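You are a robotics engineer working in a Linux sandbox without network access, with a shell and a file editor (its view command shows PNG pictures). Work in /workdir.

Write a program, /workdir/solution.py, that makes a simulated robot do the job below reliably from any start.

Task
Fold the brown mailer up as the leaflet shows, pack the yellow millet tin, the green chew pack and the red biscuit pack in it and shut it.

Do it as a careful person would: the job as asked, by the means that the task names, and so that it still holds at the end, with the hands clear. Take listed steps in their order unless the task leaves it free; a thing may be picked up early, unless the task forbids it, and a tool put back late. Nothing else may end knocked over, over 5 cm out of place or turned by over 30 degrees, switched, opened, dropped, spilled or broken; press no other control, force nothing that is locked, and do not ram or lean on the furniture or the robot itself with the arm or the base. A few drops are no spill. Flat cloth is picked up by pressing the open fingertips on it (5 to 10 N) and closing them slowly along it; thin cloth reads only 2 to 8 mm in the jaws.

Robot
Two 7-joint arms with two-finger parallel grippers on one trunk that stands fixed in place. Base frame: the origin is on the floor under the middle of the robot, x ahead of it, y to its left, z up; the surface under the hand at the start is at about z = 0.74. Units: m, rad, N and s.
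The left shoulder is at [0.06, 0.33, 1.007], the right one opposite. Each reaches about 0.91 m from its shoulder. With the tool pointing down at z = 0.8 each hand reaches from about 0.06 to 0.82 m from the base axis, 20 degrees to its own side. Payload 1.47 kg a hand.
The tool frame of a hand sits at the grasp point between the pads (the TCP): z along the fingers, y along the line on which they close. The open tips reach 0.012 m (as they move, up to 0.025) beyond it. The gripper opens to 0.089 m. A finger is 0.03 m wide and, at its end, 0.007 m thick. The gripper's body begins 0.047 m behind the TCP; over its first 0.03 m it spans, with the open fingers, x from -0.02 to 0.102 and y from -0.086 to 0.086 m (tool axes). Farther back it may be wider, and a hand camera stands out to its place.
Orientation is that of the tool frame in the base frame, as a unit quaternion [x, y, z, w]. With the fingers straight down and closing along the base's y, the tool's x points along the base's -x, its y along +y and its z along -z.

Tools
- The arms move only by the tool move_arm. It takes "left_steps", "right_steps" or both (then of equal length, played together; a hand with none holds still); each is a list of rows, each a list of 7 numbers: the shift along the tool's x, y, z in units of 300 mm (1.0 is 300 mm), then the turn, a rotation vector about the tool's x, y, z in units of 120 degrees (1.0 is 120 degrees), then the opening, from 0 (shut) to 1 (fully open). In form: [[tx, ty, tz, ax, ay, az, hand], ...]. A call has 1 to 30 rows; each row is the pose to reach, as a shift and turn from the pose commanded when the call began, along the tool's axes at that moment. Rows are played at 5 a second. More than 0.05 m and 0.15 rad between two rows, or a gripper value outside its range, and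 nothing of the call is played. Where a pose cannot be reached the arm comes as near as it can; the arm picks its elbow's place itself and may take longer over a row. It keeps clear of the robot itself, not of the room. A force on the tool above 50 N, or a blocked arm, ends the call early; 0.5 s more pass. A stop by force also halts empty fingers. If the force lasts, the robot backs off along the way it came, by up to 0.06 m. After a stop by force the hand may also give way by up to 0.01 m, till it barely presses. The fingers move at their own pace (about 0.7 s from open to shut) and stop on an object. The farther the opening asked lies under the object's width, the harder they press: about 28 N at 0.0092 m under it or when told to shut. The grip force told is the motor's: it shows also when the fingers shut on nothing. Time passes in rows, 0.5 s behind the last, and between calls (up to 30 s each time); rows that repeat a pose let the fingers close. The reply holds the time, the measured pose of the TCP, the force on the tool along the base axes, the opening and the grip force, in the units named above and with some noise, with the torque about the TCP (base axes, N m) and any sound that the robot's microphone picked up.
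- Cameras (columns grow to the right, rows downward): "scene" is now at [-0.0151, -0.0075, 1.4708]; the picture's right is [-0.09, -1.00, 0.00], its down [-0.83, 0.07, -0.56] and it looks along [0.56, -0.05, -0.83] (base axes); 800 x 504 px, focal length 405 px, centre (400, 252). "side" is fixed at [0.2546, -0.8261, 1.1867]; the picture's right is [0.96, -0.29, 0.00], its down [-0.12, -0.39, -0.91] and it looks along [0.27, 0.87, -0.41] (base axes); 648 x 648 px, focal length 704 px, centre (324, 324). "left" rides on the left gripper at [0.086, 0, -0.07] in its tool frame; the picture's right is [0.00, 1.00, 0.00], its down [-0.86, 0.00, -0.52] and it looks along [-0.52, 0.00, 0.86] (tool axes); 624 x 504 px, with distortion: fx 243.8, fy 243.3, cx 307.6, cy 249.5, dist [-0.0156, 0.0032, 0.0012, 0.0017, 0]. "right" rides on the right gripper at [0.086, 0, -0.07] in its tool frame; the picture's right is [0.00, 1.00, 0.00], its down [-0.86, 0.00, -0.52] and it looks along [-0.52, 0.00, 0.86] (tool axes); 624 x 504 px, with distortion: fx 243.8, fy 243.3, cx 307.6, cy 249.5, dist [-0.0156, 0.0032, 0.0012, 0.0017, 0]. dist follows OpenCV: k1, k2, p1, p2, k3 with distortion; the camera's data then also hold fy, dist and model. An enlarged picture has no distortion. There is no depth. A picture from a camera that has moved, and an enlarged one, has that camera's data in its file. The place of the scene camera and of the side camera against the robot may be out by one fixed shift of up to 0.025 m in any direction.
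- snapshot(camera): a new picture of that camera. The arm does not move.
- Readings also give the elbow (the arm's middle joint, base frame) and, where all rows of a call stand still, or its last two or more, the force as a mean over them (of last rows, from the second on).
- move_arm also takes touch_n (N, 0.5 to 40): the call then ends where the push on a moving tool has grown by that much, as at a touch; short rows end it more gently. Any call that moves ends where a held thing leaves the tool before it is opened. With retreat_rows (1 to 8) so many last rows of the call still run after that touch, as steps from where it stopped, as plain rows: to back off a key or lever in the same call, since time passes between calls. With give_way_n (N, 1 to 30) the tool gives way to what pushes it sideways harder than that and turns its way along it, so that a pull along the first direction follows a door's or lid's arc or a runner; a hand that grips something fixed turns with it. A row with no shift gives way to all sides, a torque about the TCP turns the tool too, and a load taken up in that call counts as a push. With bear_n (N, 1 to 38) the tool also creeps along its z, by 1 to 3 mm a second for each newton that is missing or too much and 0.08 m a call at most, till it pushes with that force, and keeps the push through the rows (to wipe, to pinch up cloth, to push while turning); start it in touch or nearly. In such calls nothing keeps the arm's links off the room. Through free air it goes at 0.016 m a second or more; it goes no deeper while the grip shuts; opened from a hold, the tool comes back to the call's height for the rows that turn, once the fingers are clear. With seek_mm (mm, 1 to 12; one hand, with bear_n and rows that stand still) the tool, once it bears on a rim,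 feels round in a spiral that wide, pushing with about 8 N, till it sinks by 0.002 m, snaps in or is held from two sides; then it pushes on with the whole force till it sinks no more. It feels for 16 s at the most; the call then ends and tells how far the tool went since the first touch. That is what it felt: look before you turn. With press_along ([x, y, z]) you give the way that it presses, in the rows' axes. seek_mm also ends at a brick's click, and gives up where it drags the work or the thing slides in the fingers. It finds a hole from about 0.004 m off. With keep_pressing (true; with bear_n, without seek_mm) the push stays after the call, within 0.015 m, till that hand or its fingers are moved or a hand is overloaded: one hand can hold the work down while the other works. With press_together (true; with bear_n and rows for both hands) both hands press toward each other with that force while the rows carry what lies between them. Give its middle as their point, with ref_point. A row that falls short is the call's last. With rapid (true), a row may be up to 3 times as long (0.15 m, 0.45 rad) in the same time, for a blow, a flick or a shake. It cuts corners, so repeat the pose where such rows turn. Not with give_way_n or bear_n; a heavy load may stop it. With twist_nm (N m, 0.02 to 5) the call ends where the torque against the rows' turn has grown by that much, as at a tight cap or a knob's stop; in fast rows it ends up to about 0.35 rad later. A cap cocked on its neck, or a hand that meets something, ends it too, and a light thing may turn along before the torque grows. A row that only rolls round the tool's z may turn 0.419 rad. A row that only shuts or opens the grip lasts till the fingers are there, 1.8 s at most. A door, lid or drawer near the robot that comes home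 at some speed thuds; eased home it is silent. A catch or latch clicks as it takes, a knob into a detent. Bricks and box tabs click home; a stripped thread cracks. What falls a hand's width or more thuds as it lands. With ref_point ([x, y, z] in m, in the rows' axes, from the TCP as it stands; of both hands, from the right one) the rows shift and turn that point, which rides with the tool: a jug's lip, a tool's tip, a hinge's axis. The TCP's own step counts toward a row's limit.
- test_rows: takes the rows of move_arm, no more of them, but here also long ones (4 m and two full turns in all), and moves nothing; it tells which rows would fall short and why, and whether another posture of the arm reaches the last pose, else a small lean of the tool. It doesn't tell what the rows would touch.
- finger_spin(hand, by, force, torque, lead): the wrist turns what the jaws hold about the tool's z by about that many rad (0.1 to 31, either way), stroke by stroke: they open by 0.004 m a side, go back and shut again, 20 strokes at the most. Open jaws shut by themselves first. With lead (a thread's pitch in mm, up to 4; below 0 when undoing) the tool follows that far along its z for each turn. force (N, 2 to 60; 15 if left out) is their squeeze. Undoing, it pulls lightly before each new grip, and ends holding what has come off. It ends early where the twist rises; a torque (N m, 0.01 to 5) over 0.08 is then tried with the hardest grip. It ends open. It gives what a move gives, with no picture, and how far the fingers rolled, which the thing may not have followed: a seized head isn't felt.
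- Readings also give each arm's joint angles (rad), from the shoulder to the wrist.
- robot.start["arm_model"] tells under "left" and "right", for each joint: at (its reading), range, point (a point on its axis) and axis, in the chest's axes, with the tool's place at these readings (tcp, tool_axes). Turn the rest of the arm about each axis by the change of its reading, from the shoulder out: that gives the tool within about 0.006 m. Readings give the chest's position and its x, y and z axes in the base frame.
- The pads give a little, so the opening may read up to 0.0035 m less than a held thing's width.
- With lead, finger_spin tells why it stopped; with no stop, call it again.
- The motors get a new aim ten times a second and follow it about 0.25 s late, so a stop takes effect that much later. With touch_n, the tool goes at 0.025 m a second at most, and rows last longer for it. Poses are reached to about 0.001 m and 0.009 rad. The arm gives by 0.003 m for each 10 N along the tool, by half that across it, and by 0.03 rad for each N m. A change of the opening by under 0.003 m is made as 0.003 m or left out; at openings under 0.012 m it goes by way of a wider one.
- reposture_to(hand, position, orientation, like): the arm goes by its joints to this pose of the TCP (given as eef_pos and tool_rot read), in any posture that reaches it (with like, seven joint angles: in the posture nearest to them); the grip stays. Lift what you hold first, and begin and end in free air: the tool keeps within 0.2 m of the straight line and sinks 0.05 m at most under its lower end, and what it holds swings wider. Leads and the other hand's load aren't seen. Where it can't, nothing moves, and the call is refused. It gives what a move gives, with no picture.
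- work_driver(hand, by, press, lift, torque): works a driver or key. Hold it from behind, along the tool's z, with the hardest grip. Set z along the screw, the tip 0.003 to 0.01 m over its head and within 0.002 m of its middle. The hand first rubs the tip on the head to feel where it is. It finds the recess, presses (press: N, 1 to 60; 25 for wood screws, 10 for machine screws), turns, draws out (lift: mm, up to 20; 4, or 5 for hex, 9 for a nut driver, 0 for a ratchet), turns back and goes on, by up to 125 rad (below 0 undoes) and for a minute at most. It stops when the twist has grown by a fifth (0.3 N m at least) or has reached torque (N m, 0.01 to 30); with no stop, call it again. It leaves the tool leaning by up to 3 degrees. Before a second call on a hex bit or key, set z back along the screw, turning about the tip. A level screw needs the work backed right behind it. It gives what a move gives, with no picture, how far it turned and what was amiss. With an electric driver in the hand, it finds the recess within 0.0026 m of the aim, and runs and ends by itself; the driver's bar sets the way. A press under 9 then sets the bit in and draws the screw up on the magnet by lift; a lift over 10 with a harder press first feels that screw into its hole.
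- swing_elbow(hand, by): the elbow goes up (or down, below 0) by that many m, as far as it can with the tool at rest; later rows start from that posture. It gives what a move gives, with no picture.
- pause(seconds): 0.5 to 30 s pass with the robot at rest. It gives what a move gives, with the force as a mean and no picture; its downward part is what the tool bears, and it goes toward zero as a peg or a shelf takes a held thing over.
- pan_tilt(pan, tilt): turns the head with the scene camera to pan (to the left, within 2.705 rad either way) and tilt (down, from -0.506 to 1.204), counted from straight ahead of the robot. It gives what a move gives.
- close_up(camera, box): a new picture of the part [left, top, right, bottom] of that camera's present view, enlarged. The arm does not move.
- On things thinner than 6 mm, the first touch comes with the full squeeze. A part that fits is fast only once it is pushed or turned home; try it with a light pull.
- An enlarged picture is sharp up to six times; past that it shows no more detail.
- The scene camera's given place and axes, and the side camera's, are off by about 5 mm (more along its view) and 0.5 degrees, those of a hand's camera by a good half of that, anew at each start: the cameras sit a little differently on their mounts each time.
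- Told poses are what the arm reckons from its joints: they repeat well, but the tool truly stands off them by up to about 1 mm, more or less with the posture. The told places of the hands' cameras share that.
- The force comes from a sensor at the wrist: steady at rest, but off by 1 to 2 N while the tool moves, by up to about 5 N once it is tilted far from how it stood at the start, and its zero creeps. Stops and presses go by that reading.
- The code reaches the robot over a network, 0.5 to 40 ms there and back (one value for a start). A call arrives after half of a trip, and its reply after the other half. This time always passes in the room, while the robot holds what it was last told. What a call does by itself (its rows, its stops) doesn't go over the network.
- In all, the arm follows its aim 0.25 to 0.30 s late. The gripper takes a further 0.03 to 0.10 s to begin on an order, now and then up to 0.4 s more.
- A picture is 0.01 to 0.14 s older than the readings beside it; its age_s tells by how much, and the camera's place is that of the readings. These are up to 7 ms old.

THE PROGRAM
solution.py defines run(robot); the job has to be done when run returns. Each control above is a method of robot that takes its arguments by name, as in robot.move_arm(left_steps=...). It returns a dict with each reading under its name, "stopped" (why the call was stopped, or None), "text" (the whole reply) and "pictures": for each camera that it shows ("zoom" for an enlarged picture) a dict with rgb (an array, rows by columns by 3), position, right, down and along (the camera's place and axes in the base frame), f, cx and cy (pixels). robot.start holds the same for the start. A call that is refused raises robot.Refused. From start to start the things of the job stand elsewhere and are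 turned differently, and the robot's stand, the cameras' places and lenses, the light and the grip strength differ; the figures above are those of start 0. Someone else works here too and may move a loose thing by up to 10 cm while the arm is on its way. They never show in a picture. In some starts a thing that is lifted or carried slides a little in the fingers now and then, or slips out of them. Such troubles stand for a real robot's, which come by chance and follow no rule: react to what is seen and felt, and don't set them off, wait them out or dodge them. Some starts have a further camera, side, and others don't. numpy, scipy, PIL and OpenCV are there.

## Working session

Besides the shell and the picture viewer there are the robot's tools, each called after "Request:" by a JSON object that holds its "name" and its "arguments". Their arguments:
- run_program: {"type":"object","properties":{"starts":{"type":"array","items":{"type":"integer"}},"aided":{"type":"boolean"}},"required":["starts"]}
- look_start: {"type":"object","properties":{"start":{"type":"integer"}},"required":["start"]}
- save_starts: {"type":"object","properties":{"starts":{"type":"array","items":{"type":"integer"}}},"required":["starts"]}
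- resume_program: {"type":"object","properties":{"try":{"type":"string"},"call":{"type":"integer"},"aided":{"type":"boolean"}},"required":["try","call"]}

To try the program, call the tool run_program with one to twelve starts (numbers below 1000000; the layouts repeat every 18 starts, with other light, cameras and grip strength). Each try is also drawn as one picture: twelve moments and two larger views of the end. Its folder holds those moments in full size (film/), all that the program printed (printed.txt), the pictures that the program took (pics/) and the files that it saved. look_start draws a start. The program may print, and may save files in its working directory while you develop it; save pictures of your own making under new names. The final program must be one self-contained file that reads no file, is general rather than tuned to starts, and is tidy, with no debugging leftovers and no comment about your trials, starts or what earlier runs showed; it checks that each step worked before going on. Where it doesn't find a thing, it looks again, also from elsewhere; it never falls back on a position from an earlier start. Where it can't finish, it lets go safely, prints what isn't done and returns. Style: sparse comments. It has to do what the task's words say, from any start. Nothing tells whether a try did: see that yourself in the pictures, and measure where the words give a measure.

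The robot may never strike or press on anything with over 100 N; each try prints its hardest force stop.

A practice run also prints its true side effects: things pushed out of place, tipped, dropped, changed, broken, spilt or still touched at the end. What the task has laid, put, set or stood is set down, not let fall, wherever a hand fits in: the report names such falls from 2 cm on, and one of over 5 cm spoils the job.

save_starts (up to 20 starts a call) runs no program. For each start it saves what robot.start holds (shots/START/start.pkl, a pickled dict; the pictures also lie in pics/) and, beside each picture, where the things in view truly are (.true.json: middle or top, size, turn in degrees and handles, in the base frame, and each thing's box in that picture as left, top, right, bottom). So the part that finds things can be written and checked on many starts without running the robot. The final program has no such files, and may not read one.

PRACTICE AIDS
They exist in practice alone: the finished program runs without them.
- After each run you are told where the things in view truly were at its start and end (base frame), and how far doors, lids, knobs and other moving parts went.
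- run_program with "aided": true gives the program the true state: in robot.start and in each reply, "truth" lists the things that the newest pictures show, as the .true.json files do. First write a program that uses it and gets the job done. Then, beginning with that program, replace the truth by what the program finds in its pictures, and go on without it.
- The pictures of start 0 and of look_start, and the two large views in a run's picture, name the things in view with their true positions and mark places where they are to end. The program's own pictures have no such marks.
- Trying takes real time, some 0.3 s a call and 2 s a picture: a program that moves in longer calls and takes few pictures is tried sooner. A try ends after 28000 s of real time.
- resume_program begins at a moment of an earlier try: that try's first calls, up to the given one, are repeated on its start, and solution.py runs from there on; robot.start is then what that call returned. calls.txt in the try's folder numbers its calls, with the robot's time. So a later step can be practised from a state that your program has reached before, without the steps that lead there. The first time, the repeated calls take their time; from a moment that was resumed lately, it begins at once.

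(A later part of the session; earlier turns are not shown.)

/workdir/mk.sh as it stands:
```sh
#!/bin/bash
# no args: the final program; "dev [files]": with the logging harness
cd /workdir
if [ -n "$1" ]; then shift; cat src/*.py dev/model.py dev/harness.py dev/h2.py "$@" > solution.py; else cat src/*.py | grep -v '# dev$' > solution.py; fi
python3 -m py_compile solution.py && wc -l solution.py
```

```bash
cd /workdir && cat src/70_lid.py src/80_goods.py src/90_job.py
```

```text
class Lid(Folds):
    def fold_wing(self, side):
        crease = Crease((87.4, 58.5, 124), (1, 0, 0), (0, -1, 0))
        self.sweep(side, lambda a: crease.push(a, 45, -270, (75, -a / 25)), 32, 182)

    def fold_flap(self, side):
        """Pinch the tuck flap and turn it about its crease; a mere push would fold the lid instead."""
        hand, f = self.end(side)
        crease = Crease((48, 59, 177.1), UP, (0, -1, 0))

        def pinch(a, opening=0.0):
            return vec(*crease.at(a, 32), *bearing(turn((1, 0, 0), a) @ attitude(-360, 42), -360), opening)

        self.reach(side, moved(pinch(0, 50), 45, 0, 50))
        hand.go(f, pinch(0, 50), step=15)
        hand.go(f, pinch(0, 12), pinch(0), settle=3)
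        self.note(f"flap w={hand.width():.1f}")  # dev
        hand.go(f, *(pinch(a) for a in np.linspace(0, 104, 14)), settle=1)
        self.note("104")  # dev
        hand.go(f, *(pinch(a) for a in np.linspace(104, 55, 7)))
        self.release(side)
        self.note("free")  # dev

    def brace(self, side):
        """Press on a side wall from outside, where the closing lid passes by."""
        self.hold(side, 94.5, 0, 18, (55, 0), -270, z=67, height=130)

    def tuck(self, side):
        """Straddle lid and flap, squeeze the flap in until it clears the front wall, and bring the lid down."""
        hand, f = self.end(side)
        lid = Crease((10, 57.5, 67.95), UP, (0, -1, 0))

        def straddle(a, flap, r, lean, gap=0.0):
            ridge = lid.at(a, 109.2)
            front = ridge + r * lid.along(a + flap) + HALF * lid.outward(a + flap)
            across = vec(0, cos(lean), -sin(lean))
            opening = (HALF + gap - (front - ridge) @ lid.outward(a)) / (across @ lid.outward(a))
            return pose(front + across * opening / 2, -360, (0, lean), opening)

        def run(*keys):
            way = [np.linspace(a, b, 7)[1:] for a, b in zip(keys, keys[1:])]
            hand.go(f, *(straddle(*k) for k in np.vstack(way)), step=8, settle=1)
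            self.note(f"tuck {keys[-1][:2]} w={hand.width():.1f}")  # dev

        keys = [(0, 35, 44, 0, 12), (0, 80, 44, 0, 6), (2, 105, 42, 0, 0), (12, 114, 42, 0, 0), (34, 114, 40, 0, 0),
                (57, 114, 40, -23, 0), (67, 110, 38, -23, 0)]
        self.reach(side, moved(straddle(*keys[0]), dz=20), 260)
        for pair in zip(keys, keys[1:]):
            run(*pair)
        last = straddle(*keys[-1])
        back = last[:3] + attitude(*last[3:6]) @ vec(0, -last[6] / 2, 0)
        r = (back - lid.point) @ lid.along(67)
        for a in (69, 78, 86, 92):
            hand.go(f, pose(lid.at(a, r, HALF), -360, opening=58, point=(0, -29, 0)), step=5, settle=1)
            self.note(f"down {a}")  # dev
        self.let_go(side)
        self.note("free")  # dev

    def press_lid(self, side):
        hand, f = self.end(side)
        self.reach(side, pose((0, -38, 105), -360), 0)
        hand.go(f, pose((0, -38, 68), -360), step=5, settle=2)
        self.note(f"press z={hand.felt(f)[2]:.1f}")  # dev
        self.let_go(side)


class Packing(Lid):
    def take(self, name):
        """Pick up one of the goods by its long sides, or, if it lies far off, with the hand leaning back."""
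        self.find(name)
        for _ in range(6):
            x, y, yaw = self.goods[name]
            side = RIGHT if y < 0 else LEFT
            hand, home = self.home(side)
            if self.rig.hands[-side].aim[2] < TABLE + 200:
                self.park(-side)
            spot = home.local(vec(x, y, TABLE + 5))
            arm = spot[:2] - SHOULDER
            length, width = GOODS[name].size
            back = np.degrees(np.arctan2(-arm[1], -arm[0]))
            cam = back if GOODS[name].round else home.heading(yaw - home.yaw)
            far = np.linalg.norm(arm) > 680
            if far and abs(cos(cam - back)) < 0.7:
                cam, width = cam + 90, length
            cam = -150 - (-150 - cam) % 180
            lean = 25 * np.sign(cos(cam - back)) * vec(cos(cam), sin(cam)) if far else (0, 0)
            grasp = pose(spot + 4 * far * UP, cam, lean, min(width + 36, SPAN))
            self.reach(side, moved(grasp, dz=65), 90, home)
            aim, again = hand.aim, self.find(name, hand)
            if hand.aim is not aim or np.hypot(again[0] - x, again[1] - y) > 15 or abs(sin(again[2] - yaw)) > 0.2:
                continue
            grasp[:2] = home.local(vec(*again[:2], 0))[:2]
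            if hand.go(home, moved(grasp, dz=22), step=20) and hand.go(home, grasp, step=5, touch_n=6):
                hand.go(home, moved(grasp, opening=width + 6), moved(grasp, opening=width - 4), settle=4)
                self.note(f"took {name} w={hand.width():.1f} grip={hand.read('finger_force')}")  # dev
                if hand.grips() and hand.width() < width + 4:
                    hand.load = name
                    hand.go(home, moved(hand.at(home), dz=26), step=10, settle=1)
                    self.check_load(hand)
                    return hand, home
            hand.go(home, moved(hand.at(home), opening=grasp[6]), moved(grasp, dz=65), step=15)
        raise Failed(f"could not take the {name}")

    @staticmethod
    def check_load(hand):
        if not hand.grips():
            raise Failed(f"the {hand.load} slipped out of the fingers")

    def put(self, hand, f, goal, play):
        """Lower what the hand holds until it stands, and open the fingers by some play."""
        if hand.go(f, moved(goal, dz=5), step=5, touch_n=4):
            hand.go(f, moved(goal, dz=-6), step=2, touch_n=3)
        self.check_load(hand)
        self.note(f"put dz={hand.felt(f)[2] - goal[2]:.1f} w={hand.width():.1f}")  # dev
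        if hand.felt(f)[2] > goal[2] + 38:
            return False
        hand.load = None
        free = moved(hand.felt(f), opening=min(hand.width() + play, SPAN))
        hand.go(f, free, settle=3)
        hand.go(f, moved(free, *-25 * attitude(*free[3:6])[:, 2]), moved(free, dz=90), step=15)
        return True

    def in_the_way(self, x, y):
        """Whether a thing there would be met by the blank or the fingers, or lies at the end of the arm's reach."""
        start, goal = self.frame.world(MIDDLE)[:2], vec(self.edge + 150, 0)
        t = np.clip((vec(x, y) - start) @ (goal - start) / max(np.sum((goal - start) ** 2), 1), 0, 1)
        swept = np.linalg.norm(vec(x, y) - start - t * (goal - start)) < 305
        return swept or abs(y) < 325 or np.hypot(x - 60, abs(y) - 330) > 680

    def set_aside(self, name):
        x, y, _ = self.find(name)
        others = [self.goods[other][:2] for other in GOODS if other != name]
        spots = [(u, np.sign(y) * v) for u in np.arange(max(self.edge + 60, 400), min(self.edge + 400, 680), 20)
                 for v in np.arange(340, 520, 20)]
        spots = [s for s in spots if not self.in_the_way(s[0], s[1] - 12 * np.sign(y))
                 and all(np.hypot(s[0] - u, s[1] - v) > 115 for u, v in others) and self.bare(*s)]
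        if not spots:
            raise Failed(f"no room for the {name}")
        spot = min(spots, key=lambda s: np.hypot(s[0] - x, s[1] - y))
        hand, home = self.take(name)
        goal = hand.at(home)
        goal[:2] = home.local(vec(*spot, 0))[:2]
        hand.go(home, goal, step=25)
        self.put(hand, home, moved(goal, dz=-26), 24)
        self.goods[name] = (*spot, self.goods[name][2])

    def pack(self, name):
        """The outer two go in with the hand tilted, as its knuckles would else stand on the side wall."""
        hand, home = self.take(name)
        opening, x = hand.aim[6], hand.side * GOODS[name].slot
        tilt = -18 * np.sign(x) * (abs(x) > 20)
        hand.go(home, pose((275, -10, 32), np.clip(hand.at(home)[3], -300, -150), opening=opening), step=25)
        self.check_load(hand)
        f = self.frame.of(hand.side)
        goal = pose((x, 0, 2.9 + 5 * cos(tilt) + hand.width() / 2 * abs(sin(tilt))), -90, (tilt, -3), opening)
        above = pose((x, -12, 88), -90, opening=opening)
        hand.go(f, pose((250, -20, 32), -120, opening=opening), pose((190, -20, 88), -105, opening=opening), step=25)
        for _ in range(3):
            hand.go(f, above, step=25, settle=1)
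            self.check_load(hand)
            self.look(still=True)
            aim = moved(goal, dy=-self.held_off(hand, f))
            f = self.frame.of(hand.side)
            hand.go(f, moved(aim, dz=76), step=15, settle=1)
            if self.put(hand, f, aim, 8):
                self.goods[name] = (*f.world(goal[:3])[:2], f.yaw)
                return self.park(hand.side, -120)
            hand.go(f, moved(aim, dz=76), step=15)
        raise Failed(f"the {name} does not go into the box")

    def packed(self, name):
        x, y, _ = self.frame.local(vec(*self.find(name)[:2], 0))
        return abs(x) < 78 and abs(y) < 42

    def put_back(self, hand):
        """Set what a hand still holds down where it came from."""
        name, home = hand.load, self.home(hand.side)[1]
        p = hand.at(home)
        goal = pose(home.local(vec(*self.goods[name][:2], TABLE + 5)), np.clip(p[3], -300, -150), opening=p[6])
        if np.linalg.norm((p - goal)[:2]) > 30:
            height = 88 if p[0] < 190 else p[2]
            hand.go(home, moved(p, dz=height - p[2]), moved(goal, dz=height - 5), moved(goal, dz=26), step=20)
        else:
            goal = moved(p, dz=5 - p[2])
        self.put(hand, home, goal, 24)


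Step = namedtuple("Step", "name act hinges done")


class Job(Packing):
    def clear_table(self):
        for _ in range(6):
            strays = [name for name in GOODS if self.in_the_way(*self.find(name)[:2])]
            if not strays:
                return
            self.set_aside(max(strays, key=lambda name: abs(self.goods[name][1])))

    def line_up(self):
        """Bring the blank square to the table's edge, with its front wall overhanging."""
        for _ in range(16):
            spin, middle = wrap(-90 - self.frame.yaw), self.frame.world(MIDDLE)[:2]
            depth = min(self.edge + 147, 520) if abs(spin) < 46 else self.edge + 190
            shift = vec(depth, -np.interp(self.edge, (300, 400), (0, 40))) - middle
            self.note(f"line {shift} {spin:.1f}")  # dev
            if abs(spin) < 2.5 and abs(shift[0]) < 5 and abs(shift[1]) < 15:
                return
            if middle[0] > self.edge + 215 and abs(spin) > 30:
                spin = 0
            self.drag(middle, shift * (1.12, 1.0), np.clip(1.2 * spin, -55, 55))
            self.look()
        raise Failed("the blank does not follow the fingers")

    def raise_front(self):
        self.line_up()
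        self.park(RIGHT, -270)
        self.hold(LEFT, 0, 8, 20, (25, 10))
        self.confirm()
        self.lift_front(RIGHT)
        self.park(RIGHT, -379)
        self.let_go(LEFT)

    def raise_back(self):
        self.hold(LEFT, 0, 0, 18, (20, -25), height=0)
        self.confirm()
        self.lift_back(RIGHT)
        self.park(RIGHT)
        self.let_go(LEFT)

    def crease_walls(self):
        self.hold(LEFT, 185, 0, 20, opening=88)
        for wall, sense in (("back", 1), ("front", -1)):
            self.confirm("back", "front")
            if self.state[wall] < 68:
                self.overfold(RIGHT, sense)
                self.park(RIGHT, -360 if sense > 0 else -270)
        self.let_go(LEFT)
        self.park(LEFT, -180)

    def fold_ears(self, side):
        hand, f = self.end(-side)
        self.grip_front(-side, -180)
        self.frame = Frame(min(500, self.edge + 240), 0)
        hand.go(self.frame.of(-side), hand.at(f), step=10, settle=1)
        self.confirm("back", pinned=1)
        for ear, sense in (("back ear", 1), ("front ear", -1)):
            if self.state[ear, side] < 76:
                self.fold_ear(side, sense)
        self.park(side, -180 if side == RIGHT else -360)
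        if side == LEFT:
            hand.go(self.frame.of(-side), self.on_front(62, -180), step=8, settle=1)
        self.release(-side)
        self.park(-side, -270 if side == RIGHT else -90)

    def roll_side(self, side):
        if side == LEFT:
            self.erect(side)
        self.pinch_end(-side)
        if side == LEFT:
            self.let_go(side)
        self.park(side, -270)
        self.confirm("back", "front", pinned=0)
        self.roll(side)
        self.seat(side)
        self.park(side, -90 if side == LEFT else -270)
        self.release(-side)
        self.park(-side, -270)
        if self.locked(LEFT) and self.locked(RIGHT):
            self.fixed.update(front=89.5, back=89.5)

    def locked(self, side):
        return ("inner", side) in self.fixed

    def fold_wings(self, side):
        self.grip_front(-side, -360)
        self.confirm(pinned=1)
        if self.state["wing", side] < 78:
            self.fold_wing(side)
        if side == LEFT and self.state["flap"] < 30:
            self.fold_flap(side)
        self.park(side, -360 if side == RIGHT else -270)
        self.release(-side)
        self.park(-side, -270 if side == RIGHT else -360)

    def shut(self):
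        self.brace(LEFT)
        self.confirm()
        self.tuck(RIGHT)
        self.let_go(LEFT)
        self.park(LEFT)
        self.press_lid(RIGHT)
        self.park(RIGHT)
        self.state.update(lid=90.0, flap=90.0)

    def steps(self):
        def fold(name, act, least, *watched):
            return Step(name, act, (*watched, *least), lambda: all(self.state[k] > a for k, a in least.items()))

        yield Step("making room", self.clear_table, (), lambda: not any(self.in_the_way(*g[:2]) for g in self.goods.values()))
        yield fold("raising the front wall", self.raise_front, {"front": 25})
        yield fold("raising the back wall", self.raise_back, {"back": 25})
        yield fold("creasing the long walls", self.crease_walls, {"back": 55, "front": 55})
        for s in (RIGHT, LEFT):
            ears = {("back ear", s): 72, ("front ear", s): 72}
            yield fold(f"folding the {NAME[s]} ears", partial(self.fold_ears, s), ears, "back", "front")
        for s in (LEFT, RIGHT):
            hinges = "back", "front", ("outer", s), ("top", s), ("inner", s)
            yield Step(f"rolling the {NAME[s]} wall", partial(self.roll_side, s), hinges, partial(self.locked, s))
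        for name in GOODS:
            yield Step(f"packing the {name}", partial(self.pack, name), (), partial(self.packed, name))
        yield fold("folding the right wing", partial(self.fold_wings, RIGHT), {("wing", RIGHT): 75})
        yield fold("folding the left wing and the flap", partial(self.fold_wings, LEFT), {"flap": 25, ("wing", LEFT): 75})
        yield fold("shutting the lid", self.shut, {"lid": 82, "flap": 75})

    def back_off(self):
        """Let go of everything, the working hand first, and draw both hands away."""
        for side in 2 * [self.rig.busy, -self.rig.busy]:
            hand = self.rig.hands[side]
            with suppress(Failed, self.rig.robot.Refused):
                if hand.load and hand.grips():
                    self.put_back(hand)
                hand.load = None
                if hand.aim[2] < TABLE + 200:
                    pinching = hand.grips() and hand.width() > 1.5
                    self.release(side, min(hand.width() + 20, SPAN) if pinching else hand.aim[6])
                self.park(side)

    def attempt(self, step, before):
        """Do a step and look whether it worked."""
        try:
            step.act()
            self.look(*step.hinges)
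        except (Failed, self.rig.robot.Refused) as trouble:
            print(f"{step.name}: {trouble}")
            self.failed()  # dev
            self.back_off()
            self.look(*dict.fromkeys(step.hinges + before.hinges))
        return step.done()

    def work(self):
        steps, at, tries = list(self.steps()), 0, Counter()
        try:
            self.survey()
            at = self.first  # dev
            while at < len(steps):
                step, before = steps[at], steps[max(at - 1, 0)]
                tries[at] += 1
                if tries[at] > 5:
                    raise Failed(f"{step.name} does not work")
                self.begin(step)  # dev
                if self.attempt(step, before):
                    at += 1
                elif at > 1 and not before.done():
                    at -= 1
        except (Failed, self.rig.robot.Refused) as trouble:
            self.back_off()
            print(f"Stopped, as {trouble}. Not done: {', '.join(step.name for step in steps[at:])}.")
        else:
            print("The mailer is folded, packed and shut.")


def run(robot):
    Job(Rig(robot)).work()
```

```bash
cd /workdir && ./mk.sh dev && cat dev/h2.py && cat dev/harness.py | head -100
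```

```text
1564 solution.py

import builtins, json
_log=open('log.txt','w'); RESUME=None
def print(*a,show=False):
    builtins.print(*a,file=_log,flush=True)
    s=str(a[0]) if a else ''
    if show or not s.startswith(('#','  >>','   ')): builtins.print(*a)
class DevJob(Job):
    first=0; n=0; stage='survey'; t0=0
    def note(s,tag=''):
        if s.aided: s.dev.say(tag)
        else: print(f"#{s.spy.calls} {tag} "+' '.join(f"F{h.name[0]}{h.force(s.frame)}" for h in s.rig.hands.values()))
    def keep(s,view,tag,**k):
        cv2.imwrite(f'v{s.n:03d}.jpg',view.rgb[...,::-1],[cv2.IMWRITE_JPEG_QUALITY,96])
        s.data.append(dict(tag=tag,pic=dict(position=view.place/1000,right=view.axes[0],down=view.axes[1],along=view.axes[2],f=view.f,cx=view.centre[0]+.5,cy=view.centre[1]+.5),
            hidden=cv2.imencode('.png',view.hidden)[1],edge=s.edge,call=s.spy.calls,th=dict(s.spy.th),ang=dict(s.spy.ang),**k)); s.n+=1
        pickle.dump(s.data,open('views.pkl','wb'))
    def saw(s,m,st,hinges):
        out=f"look v{s.n} {m.agreement(st):.2f} at {st['x']:.0f},{st['y']:.0f},{st['yaw']:.0f}"; bad=m.agreement(st)<0.85; T=None
        if s.aided:
            t=s.spy.frame(); e=t.local(Match.frame(st).origin)[:2]; dy=wrap(st['yaw']-t.yaw); T=(*t.origin[:2],t.yaw)
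            A=[(k,a) for k,a in s.spy.ang.items() if k in s.spy.fresh and abs(st[k]-a)>(6 if k in hinges else 12)]
            out+=f" err{e}/{dy:.1f} "+' '.join(f"{short(k)}={st[k]:.0f}/{a:.0f}" for k,a in A); bad|=bool(A) or np.abs(e).max()>3.5 or abs(dy)>1.6
        print(f"#{s.spy.calls} {out} | "+' '.join(f"{short(k)}={st[k]:.0f}" for k in hinges),show=bad)
        s.keep(m.view,s.stage,before=dict(m.before),state=dict(st),hinges=hinges,frame=T)
    def found(s,name,f,view):
        out=f"#{s.spy.calls} find v{s.n} {name} {None if f is None else vec(*f)}"; bad=False
        if s.aided and f is not None:
            t=s.spy.th[name]; e=vec(*f[:2])-1000*np.array(t['centre'][:2]); out+=f" err{e}"; bad=np.abs(e).max()>20
        print(out,show=bad); s.keep(view,'find '+name,found=f)
    def failed(s):
        s.note('CHECK failed'); s.dev.shot('fail '+s.stage[:14],'scene')
        if 'side' in s.spy.start.get('pictures',{}): s.dev.shot('fail','side')
    def begin(s,step):
        s.note('CHECK'); s.stage=step.name; i=[t.name for t in s.steps()].index(step.name)
        builtins.print(f"{i}@{s.spy.calls}",end=' ')
        print('#BEGIN',i,s.spy.calls,step.name,repr(dict(first=i,edge=float(s.edge),mend=(s.mend[0].tolist(),s.mend[1].tolist()),state={k:round(float(v),2) for k,v in s.state.items()},fixed=s.fixed,goods={k:[round(float(a),1) for a in g] for k,g in s.goods.items()})))
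    def survey(s):
        if not RESUME: return super().survey()
        for k,v in RESUME.items(): setattr(s,k,v)
        s.mend=tuple(np.array(a) for a in s.mend); s.set_backdrop(s.snapshot('scene')); s.edge=RESUME['edge']
        m=Match(s.backdrop,s.state); blank=cv2.dilate(m.shape(m.outlines(s.state)),np.ones((9,9)))
        s.clutter=cv2.dilate(np.float32(s.backdrop.card>blank),np.ones((5,5)))
def make(robot,cls=None):
    spy=Spy(robot); spy.last=robot.start; j=(cls or DevJob)(Rig(spy)); j.spy=spy; j.aided='truth' in robot.start; j.dev=Dev(j); j.data=[]
    if j.aided and 'brown mailer' not in spy.th: spy.snapshot(camera='scene')
    return j
def run(robot):
    j=make(robot); j.work(); j.note('CHECK end')
    if j.aided:
        f=j.spy.frame(); print('END',j.spy.calls,' '.join(f"{short(k)}={v:.0f}" for k,v in j.spy.ang.items() if abs(v-90)>3),[f.local(1000*np.array(j.spy.th[n]['centre'])) for n in GOODS])

import pickle, time as _time
np.set_printoptions(precision=1, suppress=True, linewidth=220)
_TN={'front wall':'front','back wall':'back','lid':'lid','tuck flap':'flap'}
for _s,_n in NAME.items():
    for _a,_b in (('front ear','front ear'),('back ear','back ear'),('lid wing','wing'),('outer wall','outer'),('wall top','top'),('inner wall','inner')):
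        _TN[f'{_n} {_a}']=(_b,_s)
def short(k): return k if isinstance(k,str) else NAME[k[1]][0].upper()+k[0].replace(' ear','E').replace('front','f').replace('back','b')
class Spy:
    """wraps the robot: keeps the truth, logs odd replies"""
    def __init__(s,robot):
        s._r=robot; s.start=robot.start; s.Refused=robot.Refused; s.th={}; s.ang={}; s.fresh=set(); s.calls=0; s.note(robot.start); s.pics=[]; s.cams={}
    def note(s,r):
        if 'truth' in r:
            s.fresh=set(); s.seen={t['name'] for t in r['truth']}
            for t in r['truth']:
                s.th[t['name']]=t
                if 'now' in t: k=_TN[t['name'][13:]]; s.ang[k]=t['now']; s.fresh.add(k)
    def __getattr__(s,name):
        f=getattr(s._r,name)
        def call(*a,**k):
            r=f(*a,**k); s.calls+=1; s.note(r); s.last=r if 'left_eef_pos' in r else s.last
            if name in('move_arm','pause','reposture_to','swing_elbow'):
                ex=[l for l in r['text'].split('\n') if not l.startswith(('stops so','time','left_','right_','left joints','right joints','chest','head','truth'))]
                if ex: print(f'  >>#{s.calls}',' | '.join(ex)[:260])
            for n,p in r.get('pictures',{}).items():
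                if n in('scene','side'): s.cams[n]=p
            return r
        return call
    def frame(s):
        m=s.th['brown mailer']; A=[[0,0]]; B=[m['centre'][:2]]
        for n,t in s.th.items():
            k=_TN.get(n[13:])
            if k in s.fresh and (k in('front','back') or k[0]=='outer'): A.append(PANELS[k][1]); B.append(t['pivot'][:2])
        A=np.array(A,float); B=np.array(B)*1000; a=A-A.mean(0); b=B-B.mean(0)
        yaw=m['yaw']
        if len(A)>2:
            y2=np.degrees(np.arctan2((a[:,0]*b[:,1]-a[:,1]*b[:,0]).sum(),(a*b).sum())); yaw+=np.clip(wrap(y2-yaw),-0.45,0.45)
        return Frame(*(B.mean(0)-rz(yaw)[:2,:2]@A.mean(0)),yaw)
class Dev:
    def __init__(s,job): s.j=job; s.spy=job.rig.robot
    def say(s,tag='',near=True):
        j=s.j; f=j.frame; spy=s.spy; t=spy.frame(); m=spy.th['brown mailer']
        out=f"#{spy.calls} {tag} d{f.local(t.origin)[:2]}/{wrap(t.yaw-f.yaw):.1f}"+(f" tilt{m['tilt']}" if m.get('tilt') else '')
        old=getattr(s,'old',{}); ch={k:v for k,v in spy.ang.items() if abs(v-old.get(k,0))>1.0 or tag.startswith('CHECK') and abs(v)>1.5}; s.old={**old,**ch}
        out+=' '+' '.join(f"{short(k)}={v:.0f}" for k,v in ch.items())
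        for h in j.rig.hands.values():
            F=h.force(f)
            if np.abs(F).max()>0.8: out+=f" F{h.name[0]}{F}"
        if near:
            ps={h.name:h.measured() for h in j.rig.hands.values()}; qs={h.name:h.read('joint angles') for h in j.rig.hands.values()}
            hh=hand_hand(ps['left'],ps['right']); aa,low=arm_arm(qs,ps)
            if hh[0]<25: out+=f" !hh{hh[0]:.0f}{hh[1]}"
            if aa<25: out+=f" !aa{aa:.0f}"
            if low<25: out+=f" !low{low:.0f}"
            for n,p in ps.items():
                if abs(qs[n][6])>2.9: out+=f" !q7{n[0]}{qs[n][6]:.1f}"
                c={k:v for k,v in hand_card(p,t,spy.ang).items() if v<4 and k[0]!='tip'}
                if c: out+=f" !{n[0]}:"+','.join(f"{k[0]}-{short(k[1])}{v:.0f}" for k,v in c.items())
                z=min((v[:,2].min()-740,k) for k,v in cloud(p).items() if k!='tip')
                if z[0]<15: out+=f" !{n[0]}z{z[0]:.0f}{z[1]}"
        print(out)
    def q(s):
        print('   ',' '.join(h.name[0]+str(np.round(h.read('joint angles'),2).tolist()) for h in s.j.rig.hands.values()))
    def shot(s,tag='',cam='side',at=(0,30,70),half=260):
        spy=s.spy; c=spy.cams.get(cam) or spy.start['pictures'].get(cam)
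        if c is None: c=spy.snapshot(camera=cam)['pictures'][cam]
        v=s.j.frame.world(at)/1000-np.array(c['position']); z=v@c['along']
        u=c['cx']+c['f']*(v@c['right'])/z; w=c['cy']+c['f']*(v@c['down'])/z; d=c['f']*half/1000/z
        H,W=c['rgb'].shape[:2]; e=d*H/W
        r=spy.close_up(camera=cam,box=[int(max(0,u-d)),int(max(0,w-e)),int(min(W,u+d)),int(min(H,w+e))])
        im=r['pictures']['zoom']['rgb']; im=cv2.resize(im,(int(im.shape[1]*420/im.shape[0]),420),interpolation=cv2.INTER_AREA)
        im=((im/255.)**0.8*255).astype('u1'); cv2.putText(im,f'{spy.calls} {tag}',(4,16),0,0.55,(255,255,0),2); spy.pics.append(im)
        rows=[[]]
        for p in spy.pics[-12:]:
            if sum(q.shape[1] for q in rows[-1])+p.shape[1]>1760: rows.append([])
            rows[-1].append(p)
        W=max(sum(q.shape[1] for q in r) for r in rows)
        cv2.imwrite('shots.png',np.vstack([np.pad(np.hstack(r),((0,0),(0,W-sum(q.shape[1] for q in r)),(0,0))) for r in rows])[...,::-1])

EDGES={0:300,1:350,2:400,3:350,4:350,5:400,6:300,7:350,8:350,9:300,10:300,11:250,12:350,13:300,14:300,15:250,16:400,17:300}
TINS=[(600,274),(528,185),(591,289),(595,308),(658,289),(484,370),(728,50),(573,291),(472,360),(528,264),(678,356),(463,267),(645,334),(666,159),(503,408),(531,177),(634,356),(515,312)]
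def start(robot,cls=None):
    spy=Spy(robot); j=(cls or globals().get('Job') or globals().get('Lid') or Folds)(Rig(spy)); j.frame=Frame(450,0)
    if 'brown mailer' not in spy.th: spy.snapshot(camera='scene')
    j.frame=spy.frame(); j.dev=Dev(j); j.note=j.dev.say
    def look(): j.frame=spy.frame(); j.angle=dict(spy.ang)
    j.look=look; look()
    tin=spy.th.get('yellow millet tin')
    j.layout=int(np.argmin(np.hypot(*(np.array(TINS)-1000*np.array(tin['centre'][:2])).T))) if tin else -1
    j.edge=EDGES.get(j.layout,300)-2; print('layout',j.layout)
    return j,spy
```

Request:
{"name": "run_program", "arguments": {"starts": [9,15,11,6], "aided": true}}

```text
start 9: the program ran to its end; ended at 915 s after 517 calls; force stops 1, the hardest at 50 N; side effects: none; picture: runs/050_start9/film.png
truly, at the start (base frame, m): brown mailer middle [0.621, -0.06, 0.741], turned 107.0 degrees; yellow millet tin middle [0.528, 0.264, 0.748], turned -130.0 degrees; brown mailer inside top [0.617, -0.062, 0.743], turned 107.0 degrees; green chew pack middle [0.514, -0.427, 0.748], turned -33.0 degrees; red biscuit pack middle [0.63, -0.379, 0.748], turned 61.0 degrees; brown mailer left lid wing middle [0.485, -0.22, 0.741], turned to 0.0 degrees (shut 90.0, open 0.0); brown mailer left back ear middle [0.573, -0.201, 0.741], turned to 0.0 degrees (shut 90.0, open 0.0); brown mailer lid middle [0.452, -0.113, 0.741], turned to -0.0 degrees (shut 90.0, open 0.0); brown mailer left inner wall middle [0.682, -0.255, 0.741], turned to 0.0 degrees (shut 90.0, open 0.0); brown mailer left wall top middle [0.671, -0.221, 0.741], turned to 0.0 degrees (shut 90.0, open 0.0); brown mailer left outer wall middle [0.66, -0.186, 0.741], turned to -0.0 degrees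 (shut 90.0, open 0.0); brown mailer tuck flap middle [0.371, -0.138, 0.741], turned to -0.0 degrees (shut 90.0, open 0.0); brown mailer back wall middle [0.536, -0.087, 0.741], turned to -0.0 degrees (shut 90.0, open 0.0); brown mailer right lid wing middle [0.418, -0.007, 0.741], turned to 0.0 degrees (shut 90.0, open 0.0); brown mailer right back ear middle [0.501, 0.028, 0.741], turned to 0.0 degrees (shut 90.0, open 0.0); brown mailer left front ear middle [0.741, -0.149, 0.741], turned to -0.0 degrees (shut 90.0, open 0.0)
truly, at the end (base frame, m): brown mailer middle [0.515, -0.004, 0.741], turned -92.0 degrees; yellow millet tin middle [0.512, -0.007, 0.751], turned 46.0 degrees; brown mailer inside top [0.519, -0.004, 0.743], turned -92.0 degrees; green chew pack middle [0.529, -0.064, 0.751], turned -180.0 degrees; red biscuit pack middle [0.517, 0.052, 0.751], turned 178.0 degrees; brown mailer right wall top middle [0.512, -0.099, 0.808], turned to 89.7 degrees (shut 90.0, open 0.0); brown mailer left wall top middle [0.519, 0.091, 0.808], turned to 89.5 degrees (shut 90.0, open 0.0); brown mailer right front ear middle [0.48, -0.098, 0.773], turned to 89.5 degrees (shut 90.0, open 0.0); brown mailer right lid wing middle [0.512, -0.091, 0.783], turned to 89.9 degrees (shut 90.0, open 0.0); brown mailer right outer wall middle [0.512, -0.102, 0.775], turned to 89.6 degrees (shut 90.0, open 0.0); brown mailer left front ear middle [0.487, 0.092, 0.773], turned to 89.5 degrees (shut 90.0, open 0.0); brown mailer right inner wall middle [0.512, -0.095, 0.775], turned to 89.7 degrees (shut 90.0, open 0.0); brown mailer left lid wing middle [0.518, 0.083, 0.783], turned to 89.8 degrees (shut 90.0, open 0.0); brown mailer left outer wall middle [0.519, 0.094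, 0.775], turned to 89.6 degrees (shut 90.0, open 0.0); brown mailer left inner wall middle [0.519, 0.087, 0.775], turned to 89.8 degrees (shut 90.0, open 0.0); brown mailer right back ear middle [0.543, -0.1, 0.773], turned to 89.5 degrees (shut 90.0, open 0.0)
truly, parts that move: brown mailer left lid wing turns from 90 (shut) to 0 (open) degrees: 0 at the start, -0.2 to 172 on the way, 89.8 at the end; brown mailer left back ear turns from 90 (shut) to 0 (open) degrees: 0 at the start, -13.6 to 159.6 on the way, 89.5 at the end; brown mailer lid turns from 90 (shut) to 0 (open) degrees: -0 at the start, -4.9 to 88.7 on the way, 88.7 at the end; brown mailer left inner wall turns from 90 (shut) to 0 (open) degrees: 0 at the start, 0 to 109.8 on the way, 89.8 at the end; brown mailer left wall top turns from 90 (shut) to 0 (open) degrees: 0 at the start, -0.6 to 98.8 on the way, 89.5 at the end; brown mailer left outer wall turns from 90 (shut) to 0 (open) degrees: -0 at the start, -0.2 to 90.4 on the way, 89.6 at the end; brown mailer tuck flap turns from 90 (shut) to 0 (open) degrees: -0 at the start, -0 to 114.7 on the way, 90.9 at the end; brown mailer back wall turns from 90 (shut) to 0 (open) degrees: -0 at the start, -0 to 143.4 on the way, 91.1 at the end
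0@20 1@43 raising the front wall: stopped in row 8 (right hand): the force on the tool passed its limit at 50 N (the readings are from after the stop); the commanded pose is now the measured one
1@121 2@191 3@245 4@274 5@296 6@319 7@353 8@381 9@402 10@425 11@446 12@466 13@491 The mailer is folded, packed and shut.
END 517  [array([59.5, 15.8, 11. ]), array([-56. ,  -0.3,  11. ]), array([ 3.1, -3.2, 11. ])]

start 15: the program ran to its end; ended at 782 s after 413 calls; force stops 0; side effects: none; picture: runs/050_start15/film.png
truly, at the start (base frame, m): brown mailer middle [0.422, -0.068, 0.741], turned -81.0 degrees; yellow millet tin middle [0.531, 0.177, 0.748], turned -142.0 degrees; brown mailer inside top [0.426, -0.067, 0.743], turned -81.0 degrees; green chew pack middle [0.317, -0.425, 0.748], turned 71.0 degrees; red biscuit pack middle [0.643, -0.36, 0.748], turned -33.0 degrees; brown mailer left back ear middle [0.49, 0.065, 0.741], turned to 0.0 degrees (shut 90.0, open 0.0); brown mailer left outer wall middle [0.401, 0.062, 0.741], turned to -0.0 degrees (shut 90.0, open 0.0); brown mailer left wall top middle [0.395, 0.098, 0.741], turned to 0.0 degrees (shut 90.0, open 0.0); brown mailer left inner wall middle [0.389, 0.133, 0.741], turned to 0.0 degrees (shut 90.0, open 0.0); brown mailer back wall middle [0.511, -0.053, 0.741], turned to -0.0 degrees (shut 90.0, open 0.0); brown mailer left lid wing middle [0.579, 0.071, 0.741], turned to 0.0 degrees (shut 90.0, open 0.0); brown mailer left front ear middle [0.316, 0.036, 0.741], turned to -0.0 degrees (shut 90.0, open 0.0); brown mailer lid middle [0.597, -0.039, 0.741], turned to -0.0 degrees (shut 90.0, open 0.0); brown mailer front wall middle [0.334, -0.083, 0.741], turned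 to 0.0 degrees (shut 90.0, open 0.0); brown mailer right front ear middle [0.355, -0.201, 0.741], turned to -0.0 degrees (shut 90.0, open 0.0); brown mailer right wall top middle [0.45, -0.233, 0.741], turned to 0.0 degrees (shut 90.0, open 0.0)
truly, at the end (base frame, m): brown mailer middle [0.492, -0.004, 0.741], turned -91.0 degrees; yellow millet tin middle [0.492, -0.007, 0.751], turned 33.0 degrees; brown mailer inside top [0.496, -0.004, 0.743], turned -91.0 degrees; green chew pack middle [0.491, -0.064, 0.751], turned 178.0 degrees; red biscuit pack middle [0.494, 0.052, 0.751], turned 179.0 degrees; brown mailer right wall top middle [0.49, -0.099, 0.808], turned to 90.1 degrees (shut 90.0, open 0.0); brown mailer left wall top middle [0.494, 0.091, 0.808], turned to 89.9 degrees (shut 90.0, open 0.0); brown mailer right outer wall middle [0.49, -0.102, 0.775], turned to 89.6 degrees (shut 90.0, open 0.0); brown mailer right front ear middle [0.459, -0.098, 0.773], turned to 89.5 degrees (shut 90.0, open 0.0); brown mailer right lid wing middle [0.491, -0.091, 0.782], turned to 89.9 degrees (shut 90.0, open 0.0); brown mailer right inner wall middle [0.491, -0.095, 0.775], turned to 89.3 degrees (shut 90.0, open 0.0); brown mailer left front ear middle [0.462, 0.092, 0.773], turned to 89.5 degrees (shut 90.0, open 0.0); brown mailer left outer wall middle [0.494, 0.095, 0.775], turned to 89.6 degrees (shut 90.0, open 0.0); brown mailer left lid wing middle [0.495, 0.083, 0.782], turned to 90.2 degrees (shut 90.0, open 0.0); brown mailer left inner wall middle [0.494, 0.088, 0.775], turned to 89.5 degrees (shut 90.0, open 0.0); brown mailer right back ear middle [0.521, -0.099, 0.773], turned to 89.5 degrees (shut 90.0, open 0.0)
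truly, parts that move: brown mailer left back ear turns from 90 (shut) to 0 (open) degrees: 0 at the start, -8.2 to 158.1 on the way, 89.5 at the end; brown mailer left outer wall turns from 90 (shut) to 0 (open) degrees: -0 at the start, -0.1 to 90.4 on the way, 89.6 at the end; brown mailer left wall top turns from 90 (shut) to 0 (open) degrees: 0 at the start, -1.1 to 98.8 on the way, 89.9 at the end; brown mailer left inner wall turns from 90 (shut) to 0 (open) degrees: 0 at the start, 0 to 109.2 on the way, 89.5 at the end; brown mailer back wall turns from 90 (shut) to 0 (open) degrees: -0 at the start, -0 to 141.1 on the way, 91 at the end; brown mailer left lid wing turns from 90 (shut) to 0 (open) degrees: 0 at the start, -0.1 to 172 on the way, 90.2 at the end; brown mailer left front ear turns from 90 (shut) to 0 (open) degrees: -0 at the start, -9.8 to 168.4 on the way, 89.5 at the end; brown mailer lid turns from 90 (shut) to 0 (open) degrees: -0 at the start, -4.4 to 89.7 on the way, 89.7 at the end
0@20 1@43 #88 look v14 0.93 at 356,-4,-87 err[-0.9 -3.7]/0.7  | front=48
2@88 raising the back wall: the lid slipped off the finger
3@134 4@169 5@191 6@214 7@248 8@275 9@298 10@321 11@342 12@362 13@387 The mailer is folded, packed and shut.
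END 413  [array([60.3,  0.2, 11. ]), array([-55.7,   0.9,  11. ]), array([ 3.3,  0.1, 11. ])]

start 11: the program ran to its end; ended at 836 s after 449 calls; force stops 1, the hardest at 50 N; side effects: none; picture: runs/050_start11/film.png
truly, at the start (base frame, m): brown mailer middle [0.44, 0.008, 0.741], turned -55.0 degrees; yellow millet tin middle [0.463, 0.267, 0.748], turned 148.0 degrees; brown mailer inside top [0.443, 0.01, 0.743], turned -55.0 degrees; green chew pack middle [0.627, -0.217, 0.748], turned 3.0 degrees; red biscuit pack middle [0.607, -0.368, 0.748], turned -84.0 degrees; brown mailer left back ear middle [0.444, 0.156, 0.741], turned to 0.0 degrees (shut 90.0, open 0.0); brown mailer left outer wall middle [0.365, 0.116, 0.741], turned to -0.0 degrees (shut 90.0, open 0.0); brown mailer left wall top middle [0.345, 0.146, 0.741], turned to 0.0 degrees (shut 90.0, open 0.0); brown mailer left lid wing middle [0.523, 0.2, 0.741], turned to 0.0 degrees (shut 90.0, open 0.0); brown mailer left inner wall middle [0.324, 0.175, 0.741], turned to 0.0 degrees (shut 90.0, open 0.0); brown mailer back wall middle [0.514, 0.058, 0.741], turned to -0.0 degrees (shut 90.0, open 0.0); brown mailer right inner wall middle [0.555, -0.16, 0.741], turned to 0.0 degrees (shut 90.0, open 0.0); brown mailer lid middle [0.586, 0.108, 0.741], turned to -0.0 degrees (shut 90.0, open 0.0); brown mailer left front ear middle [0.299, 0.057, 0.741], turned to -0.0 degrees (shut 90.0, open 0.0); brown mailer right wall top middle [0.535, -0.131, 0.741], turned to 0.0 degrees (shut 90.0, open 0.0); brown mailer right front ear middle [0.435, -0.141, 0.741], turned to -0.0 degrees (shut 90.0, open 0.0)
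truly, at the end (base frame, m): brown mailer middle [0.496, -0.003, 0.741], turned -90.0 degrees; yellow millet tin middle [0.503, -0.007, 0.751], turned -35.0 degrees; brown mailer inside top [0.5, -0.003, 0.743], turned -90.0 degrees; green chew pack middle [0.496, -0.063, 0.751], turned 179.0 degrees; red biscuit pack middle [0.497, 0.055, 0.751], turned -1.0 degrees; brown mailer right wall top middle [0.495, -0.099, 0.808], turned to 89.6 degrees (shut 90.0, open 0.0); brown mailer left wall top middle [0.496, 0.092, 0.808], turned to 87.4 degrees (shut 90.0, open 0.0); brown mailer right front ear middle [0.463, -0.098, 0.773], turned to 89.5 degrees (shut 90.0, open 0.0); brown mailer right outer wall middle [0.495, -0.102, 0.775], turned to 89.6 degrees (shut 90.0, open 0.0); brown mailer right lid wing middle [0.496, -0.09, 0.783], turned to 90.0 degrees (shut 90.0, open 0.0); brown mailer left front ear middle [0.464, 0.092, 0.773], turned to 89.5 degrees (shut 90.0, open 0.0); brown mailer right inner wall middle [0.495, -0.095, 0.775], turned to 89.8 degrees (shut 90.0, open 0.0); brown mailer left outer wall middle [0.496, 0.095, 0.775], turned to 89.6 degrees (shut 90.0, open 0.0); brown mailer left lid wing middle [0.497, 0.084, 0.783], turned to 90.2 degrees (shut 90.0, open 0.0); brown mailer left inner wall middle [0.496, 0.088, 0.775], turned to 91.9 degrees (shut 90.0, open 0.0); brown mailer right back ear middle [0.526, -0.099, 0.773], turned to 89.5 degrees (shut 90.0, open 0.0)
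truly, parts that move: brown mailer left back ear turns from 90 (shut) to 0 (open) degrees: 0 at the start, -12.2 to 158.4 on the way, 89.5 at the end; brown mailer left outer wall turns from 90 (shut) to 0 (open) degrees: -0 at the start, -0 to 90.4 on the way, 89.6 at the end; brown mailer left wall top turns from 90 (shut) to 0 (open) degrees: 0 at the start, -0.6 to 94.6 on the way, 87.4 at the end; brown mailer left lid wing turns from 90 (shut) to 0 (open) degrees: 0 at the start, 0 to 172 on the way, 90.2 at the end; brown mailer left inner wall turns from 90 (shut) to 0 (open) degrees: 0 at the start, 0 to 109.4 on the way, 91.9 at the end; brown mailer back wall turns from 90 (shut) to 0 (open) degrees: -0 at the start, -0 to 142.8 on the way, 91.1 at the end; brown mailer right inner wall turns from 90 (shut) to 0 (open) degrees: 0 at the start, 0 to 109 on the way, 89.8 at the end; brown mailer lid turns from 90 (shut) to 0 (open) degrees: -0 at the start, -4.2 to 89.4 on the way, 89.4 at the end
0@20 1@69 raising the front wall: stopped in row 14 (left hand): the force on the tool passed its limit at 50 N (the readings are from after the stop); the commanded pose is now the measured one
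1@89 2@136 3@176 4@207 5@229 6@252 7@287 8@313 9@334 10@357 11@378 12@398 13@423 The mailer is folded, packed and shut.
END 449  [array([59.7,  0.6, 11. ]), array([-58.3,   1. ,  11. ]), array([ 3.6,  7.4, 11. ])]

start 6: the program ran to its end; ended at 843 s after 464 calls; force stops 0; side effects: none; picture: runs/050_start6/film.png
truly, at the start (base frame, m): brown mailer middle [0.512, -0.15, 0.741], turned -119.0 degrees; yellow millet tin middle [0.728, 0.05, 0.748], turned -129.0 degrees; brown mailer inside top [0.516, -0.152, 0.743], turned -119.0 degrees; green chew pack middle [0.38, -0.453, 0.748], turned 158.0 degrees; red biscuit pack middle [0.556, -0.489, 0.748], turned 130.0 degrees; brown mailer right inner wall middle [0.415, -0.329, 0.741], turned to 0.0 degrees (shut 90.0, open 0.0); brown mailer right wall top middle [0.432, -0.297, 0.741], turned to -0.0 degrees (shut 90.0, open 0.0); brown mailer right back ear middle [0.532, -0.298, 0.742], turned to -0.0 degrees (shut 90.0, open 0.0); brown mailer right outer wall middle [0.449, -0.265, 0.741], turned to -0.0 degrees (shut 90.0, open 0.0); brown mailer right lid wing middle [0.615, -0.333, 0.742], turned to 0.0 degrees (shut 90.0, open 0.0); brown mailer left front ear middle [0.493, -0.002, 0.741], turned to -0.0 degrees (shut 90.0, open 0.0); brown mailer right front ear middle [0.377, -0.213, 0.741], turned to -0.0 degrees (shut 90.0, open 0.0); brown mailer front wall middle [0.434, -0.107, 0.741], turned to 0.0 degrees (shut 90.0, open 0.0); brown mailer back wall middle [0.591, -0.193, 0.742], turned to 0.0 degrees (shut 90.0, open 0.0); brown mailer left outer wall middle [0.575, -0.035, 0.741], turned to -0.0 degrees (shut 90.0, open 0.0); brown mailer lid middle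 [0.668, -0.235, 0.742], turned to -0.0 degrees (shut 90.0, open 0.0)
truly, at the end (base frame, m): brown mailer middle [0.506, -0.005, 0.741], turned -89.0 degrees; yellow millet tin middle [0.503, -0.008, 0.751], turned 52.0 degrees; brown mailer inside top [0.51, -0.005, 0.743], turned -89.0 degrees; green chew pack middle [0.503, -0.07, 0.751], turned 1.0 degrees; red biscuit pack middle [0.502, 0.058, 0.751], turned 1.0 degrees; brown mailer right wall top middle [0.508, -0.1, 0.808], turned to 90.4 degrees (shut 90.0, open 0.0); brown mailer left wall top middle [0.504, 0.091, 0.808], turned to 88.3 degrees (shut 90.0, open 0.0); brown mailer right front ear middle [0.476, -0.1, 0.773], turned to 89.5 degrees (shut 90.0, open 0.0); brown mailer right outer wall middle [0.508, -0.103, 0.775], turned to 89.6 degrees (shut 90.0, open 0.0); brown mailer right lid wing middle [0.508, -0.092, 0.783], turned to 90.2 degrees (shut 90.0, open 0.0); brown mailer left front ear middle [0.473, 0.09, 0.773], turned to 89.5 degrees (shut 90.0, open 0.0); brown mailer right inner wall middle [0.508, -0.096, 0.775], turned to 89.0 degrees (shut 90.0, open 0.0); brown mailer left outer wall middle [0.504, 0.094, 0.775], turned to 89.6 degrees (shut 90.0, open 0.0); brown mailer left lid wing middle [0.505, 0.083, 0.783], turned to 89.7 degrees (shut 90.0, open 0.0); brown mailer left inner wall middle [0.505, 0.087, 0.775], turned to 91.1 degrees (shut 90.0, open 0.0); brown mailer right back ear middle [0.539, -0.099, 0.773], turned to 89.5 degrees (shut 90.0, open 0.0)
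truly, parts that move: brown mailer right inner wall turns from 90 (shut) to 0 (open) degrees: 0 at the start, 0 to 109.3 on the way, 89 at the end; brown mailer right wall top turns from 90 (shut) to 0 (open) degrees: -0 at the start, -0 to 99.4 on the way, 90.4 at the end; brown mailer right back ear turns from 90 (shut) to 0 (open) degrees: -0 at the start, -12.9 to 160.8 on the way, 89.5 at the end; brown mailer right outer wall turns from 90 (shut) to 0 (open) degrees: -0 at the start, -0 to 90.4 on the way, 89.6 at the end; brown mailer right lid wing turns from 90 (shut) to 0 (open) degrees: 0 at the start, -1.4 to 172 on the way, 90.2 at the end; brown mailer left front ear turns from 90 (shut) to 0 (open) degrees: -0 at the start, -13.3 to 168 on the way, 89.5 at the end; brown mailer right front ear turns from 90 (shut) to 0 (open) degrees: -0 at the start, -13.3 to 168.5 on the way, 89.5 at the end; brown mailer front wall turns from 90 (shut) to 0 (open) degrees: 0 at the start, 0 to 143.5 on the way, 89.2 at the end
0@20 making room: stopped in row 10 (left hand): the held thing left the tool; the commanded pose is now the measured one
0@45 making room: stopped in row 6 (left hand): the held thing left the tool; the commanded pose is now the measured one
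0@64 1@84 2@145 3@180 4@210 5@232 6@255 7@291 8@318 9@343 10@366 11@387 12@407 13@432 The mailer is folded, packed and shut.
END 464  [array([65.3, -4.3, 11. ]), array([-62.7,  -2.7,  11. ]), array([ 3.3, -3.1, 11. ])]
```

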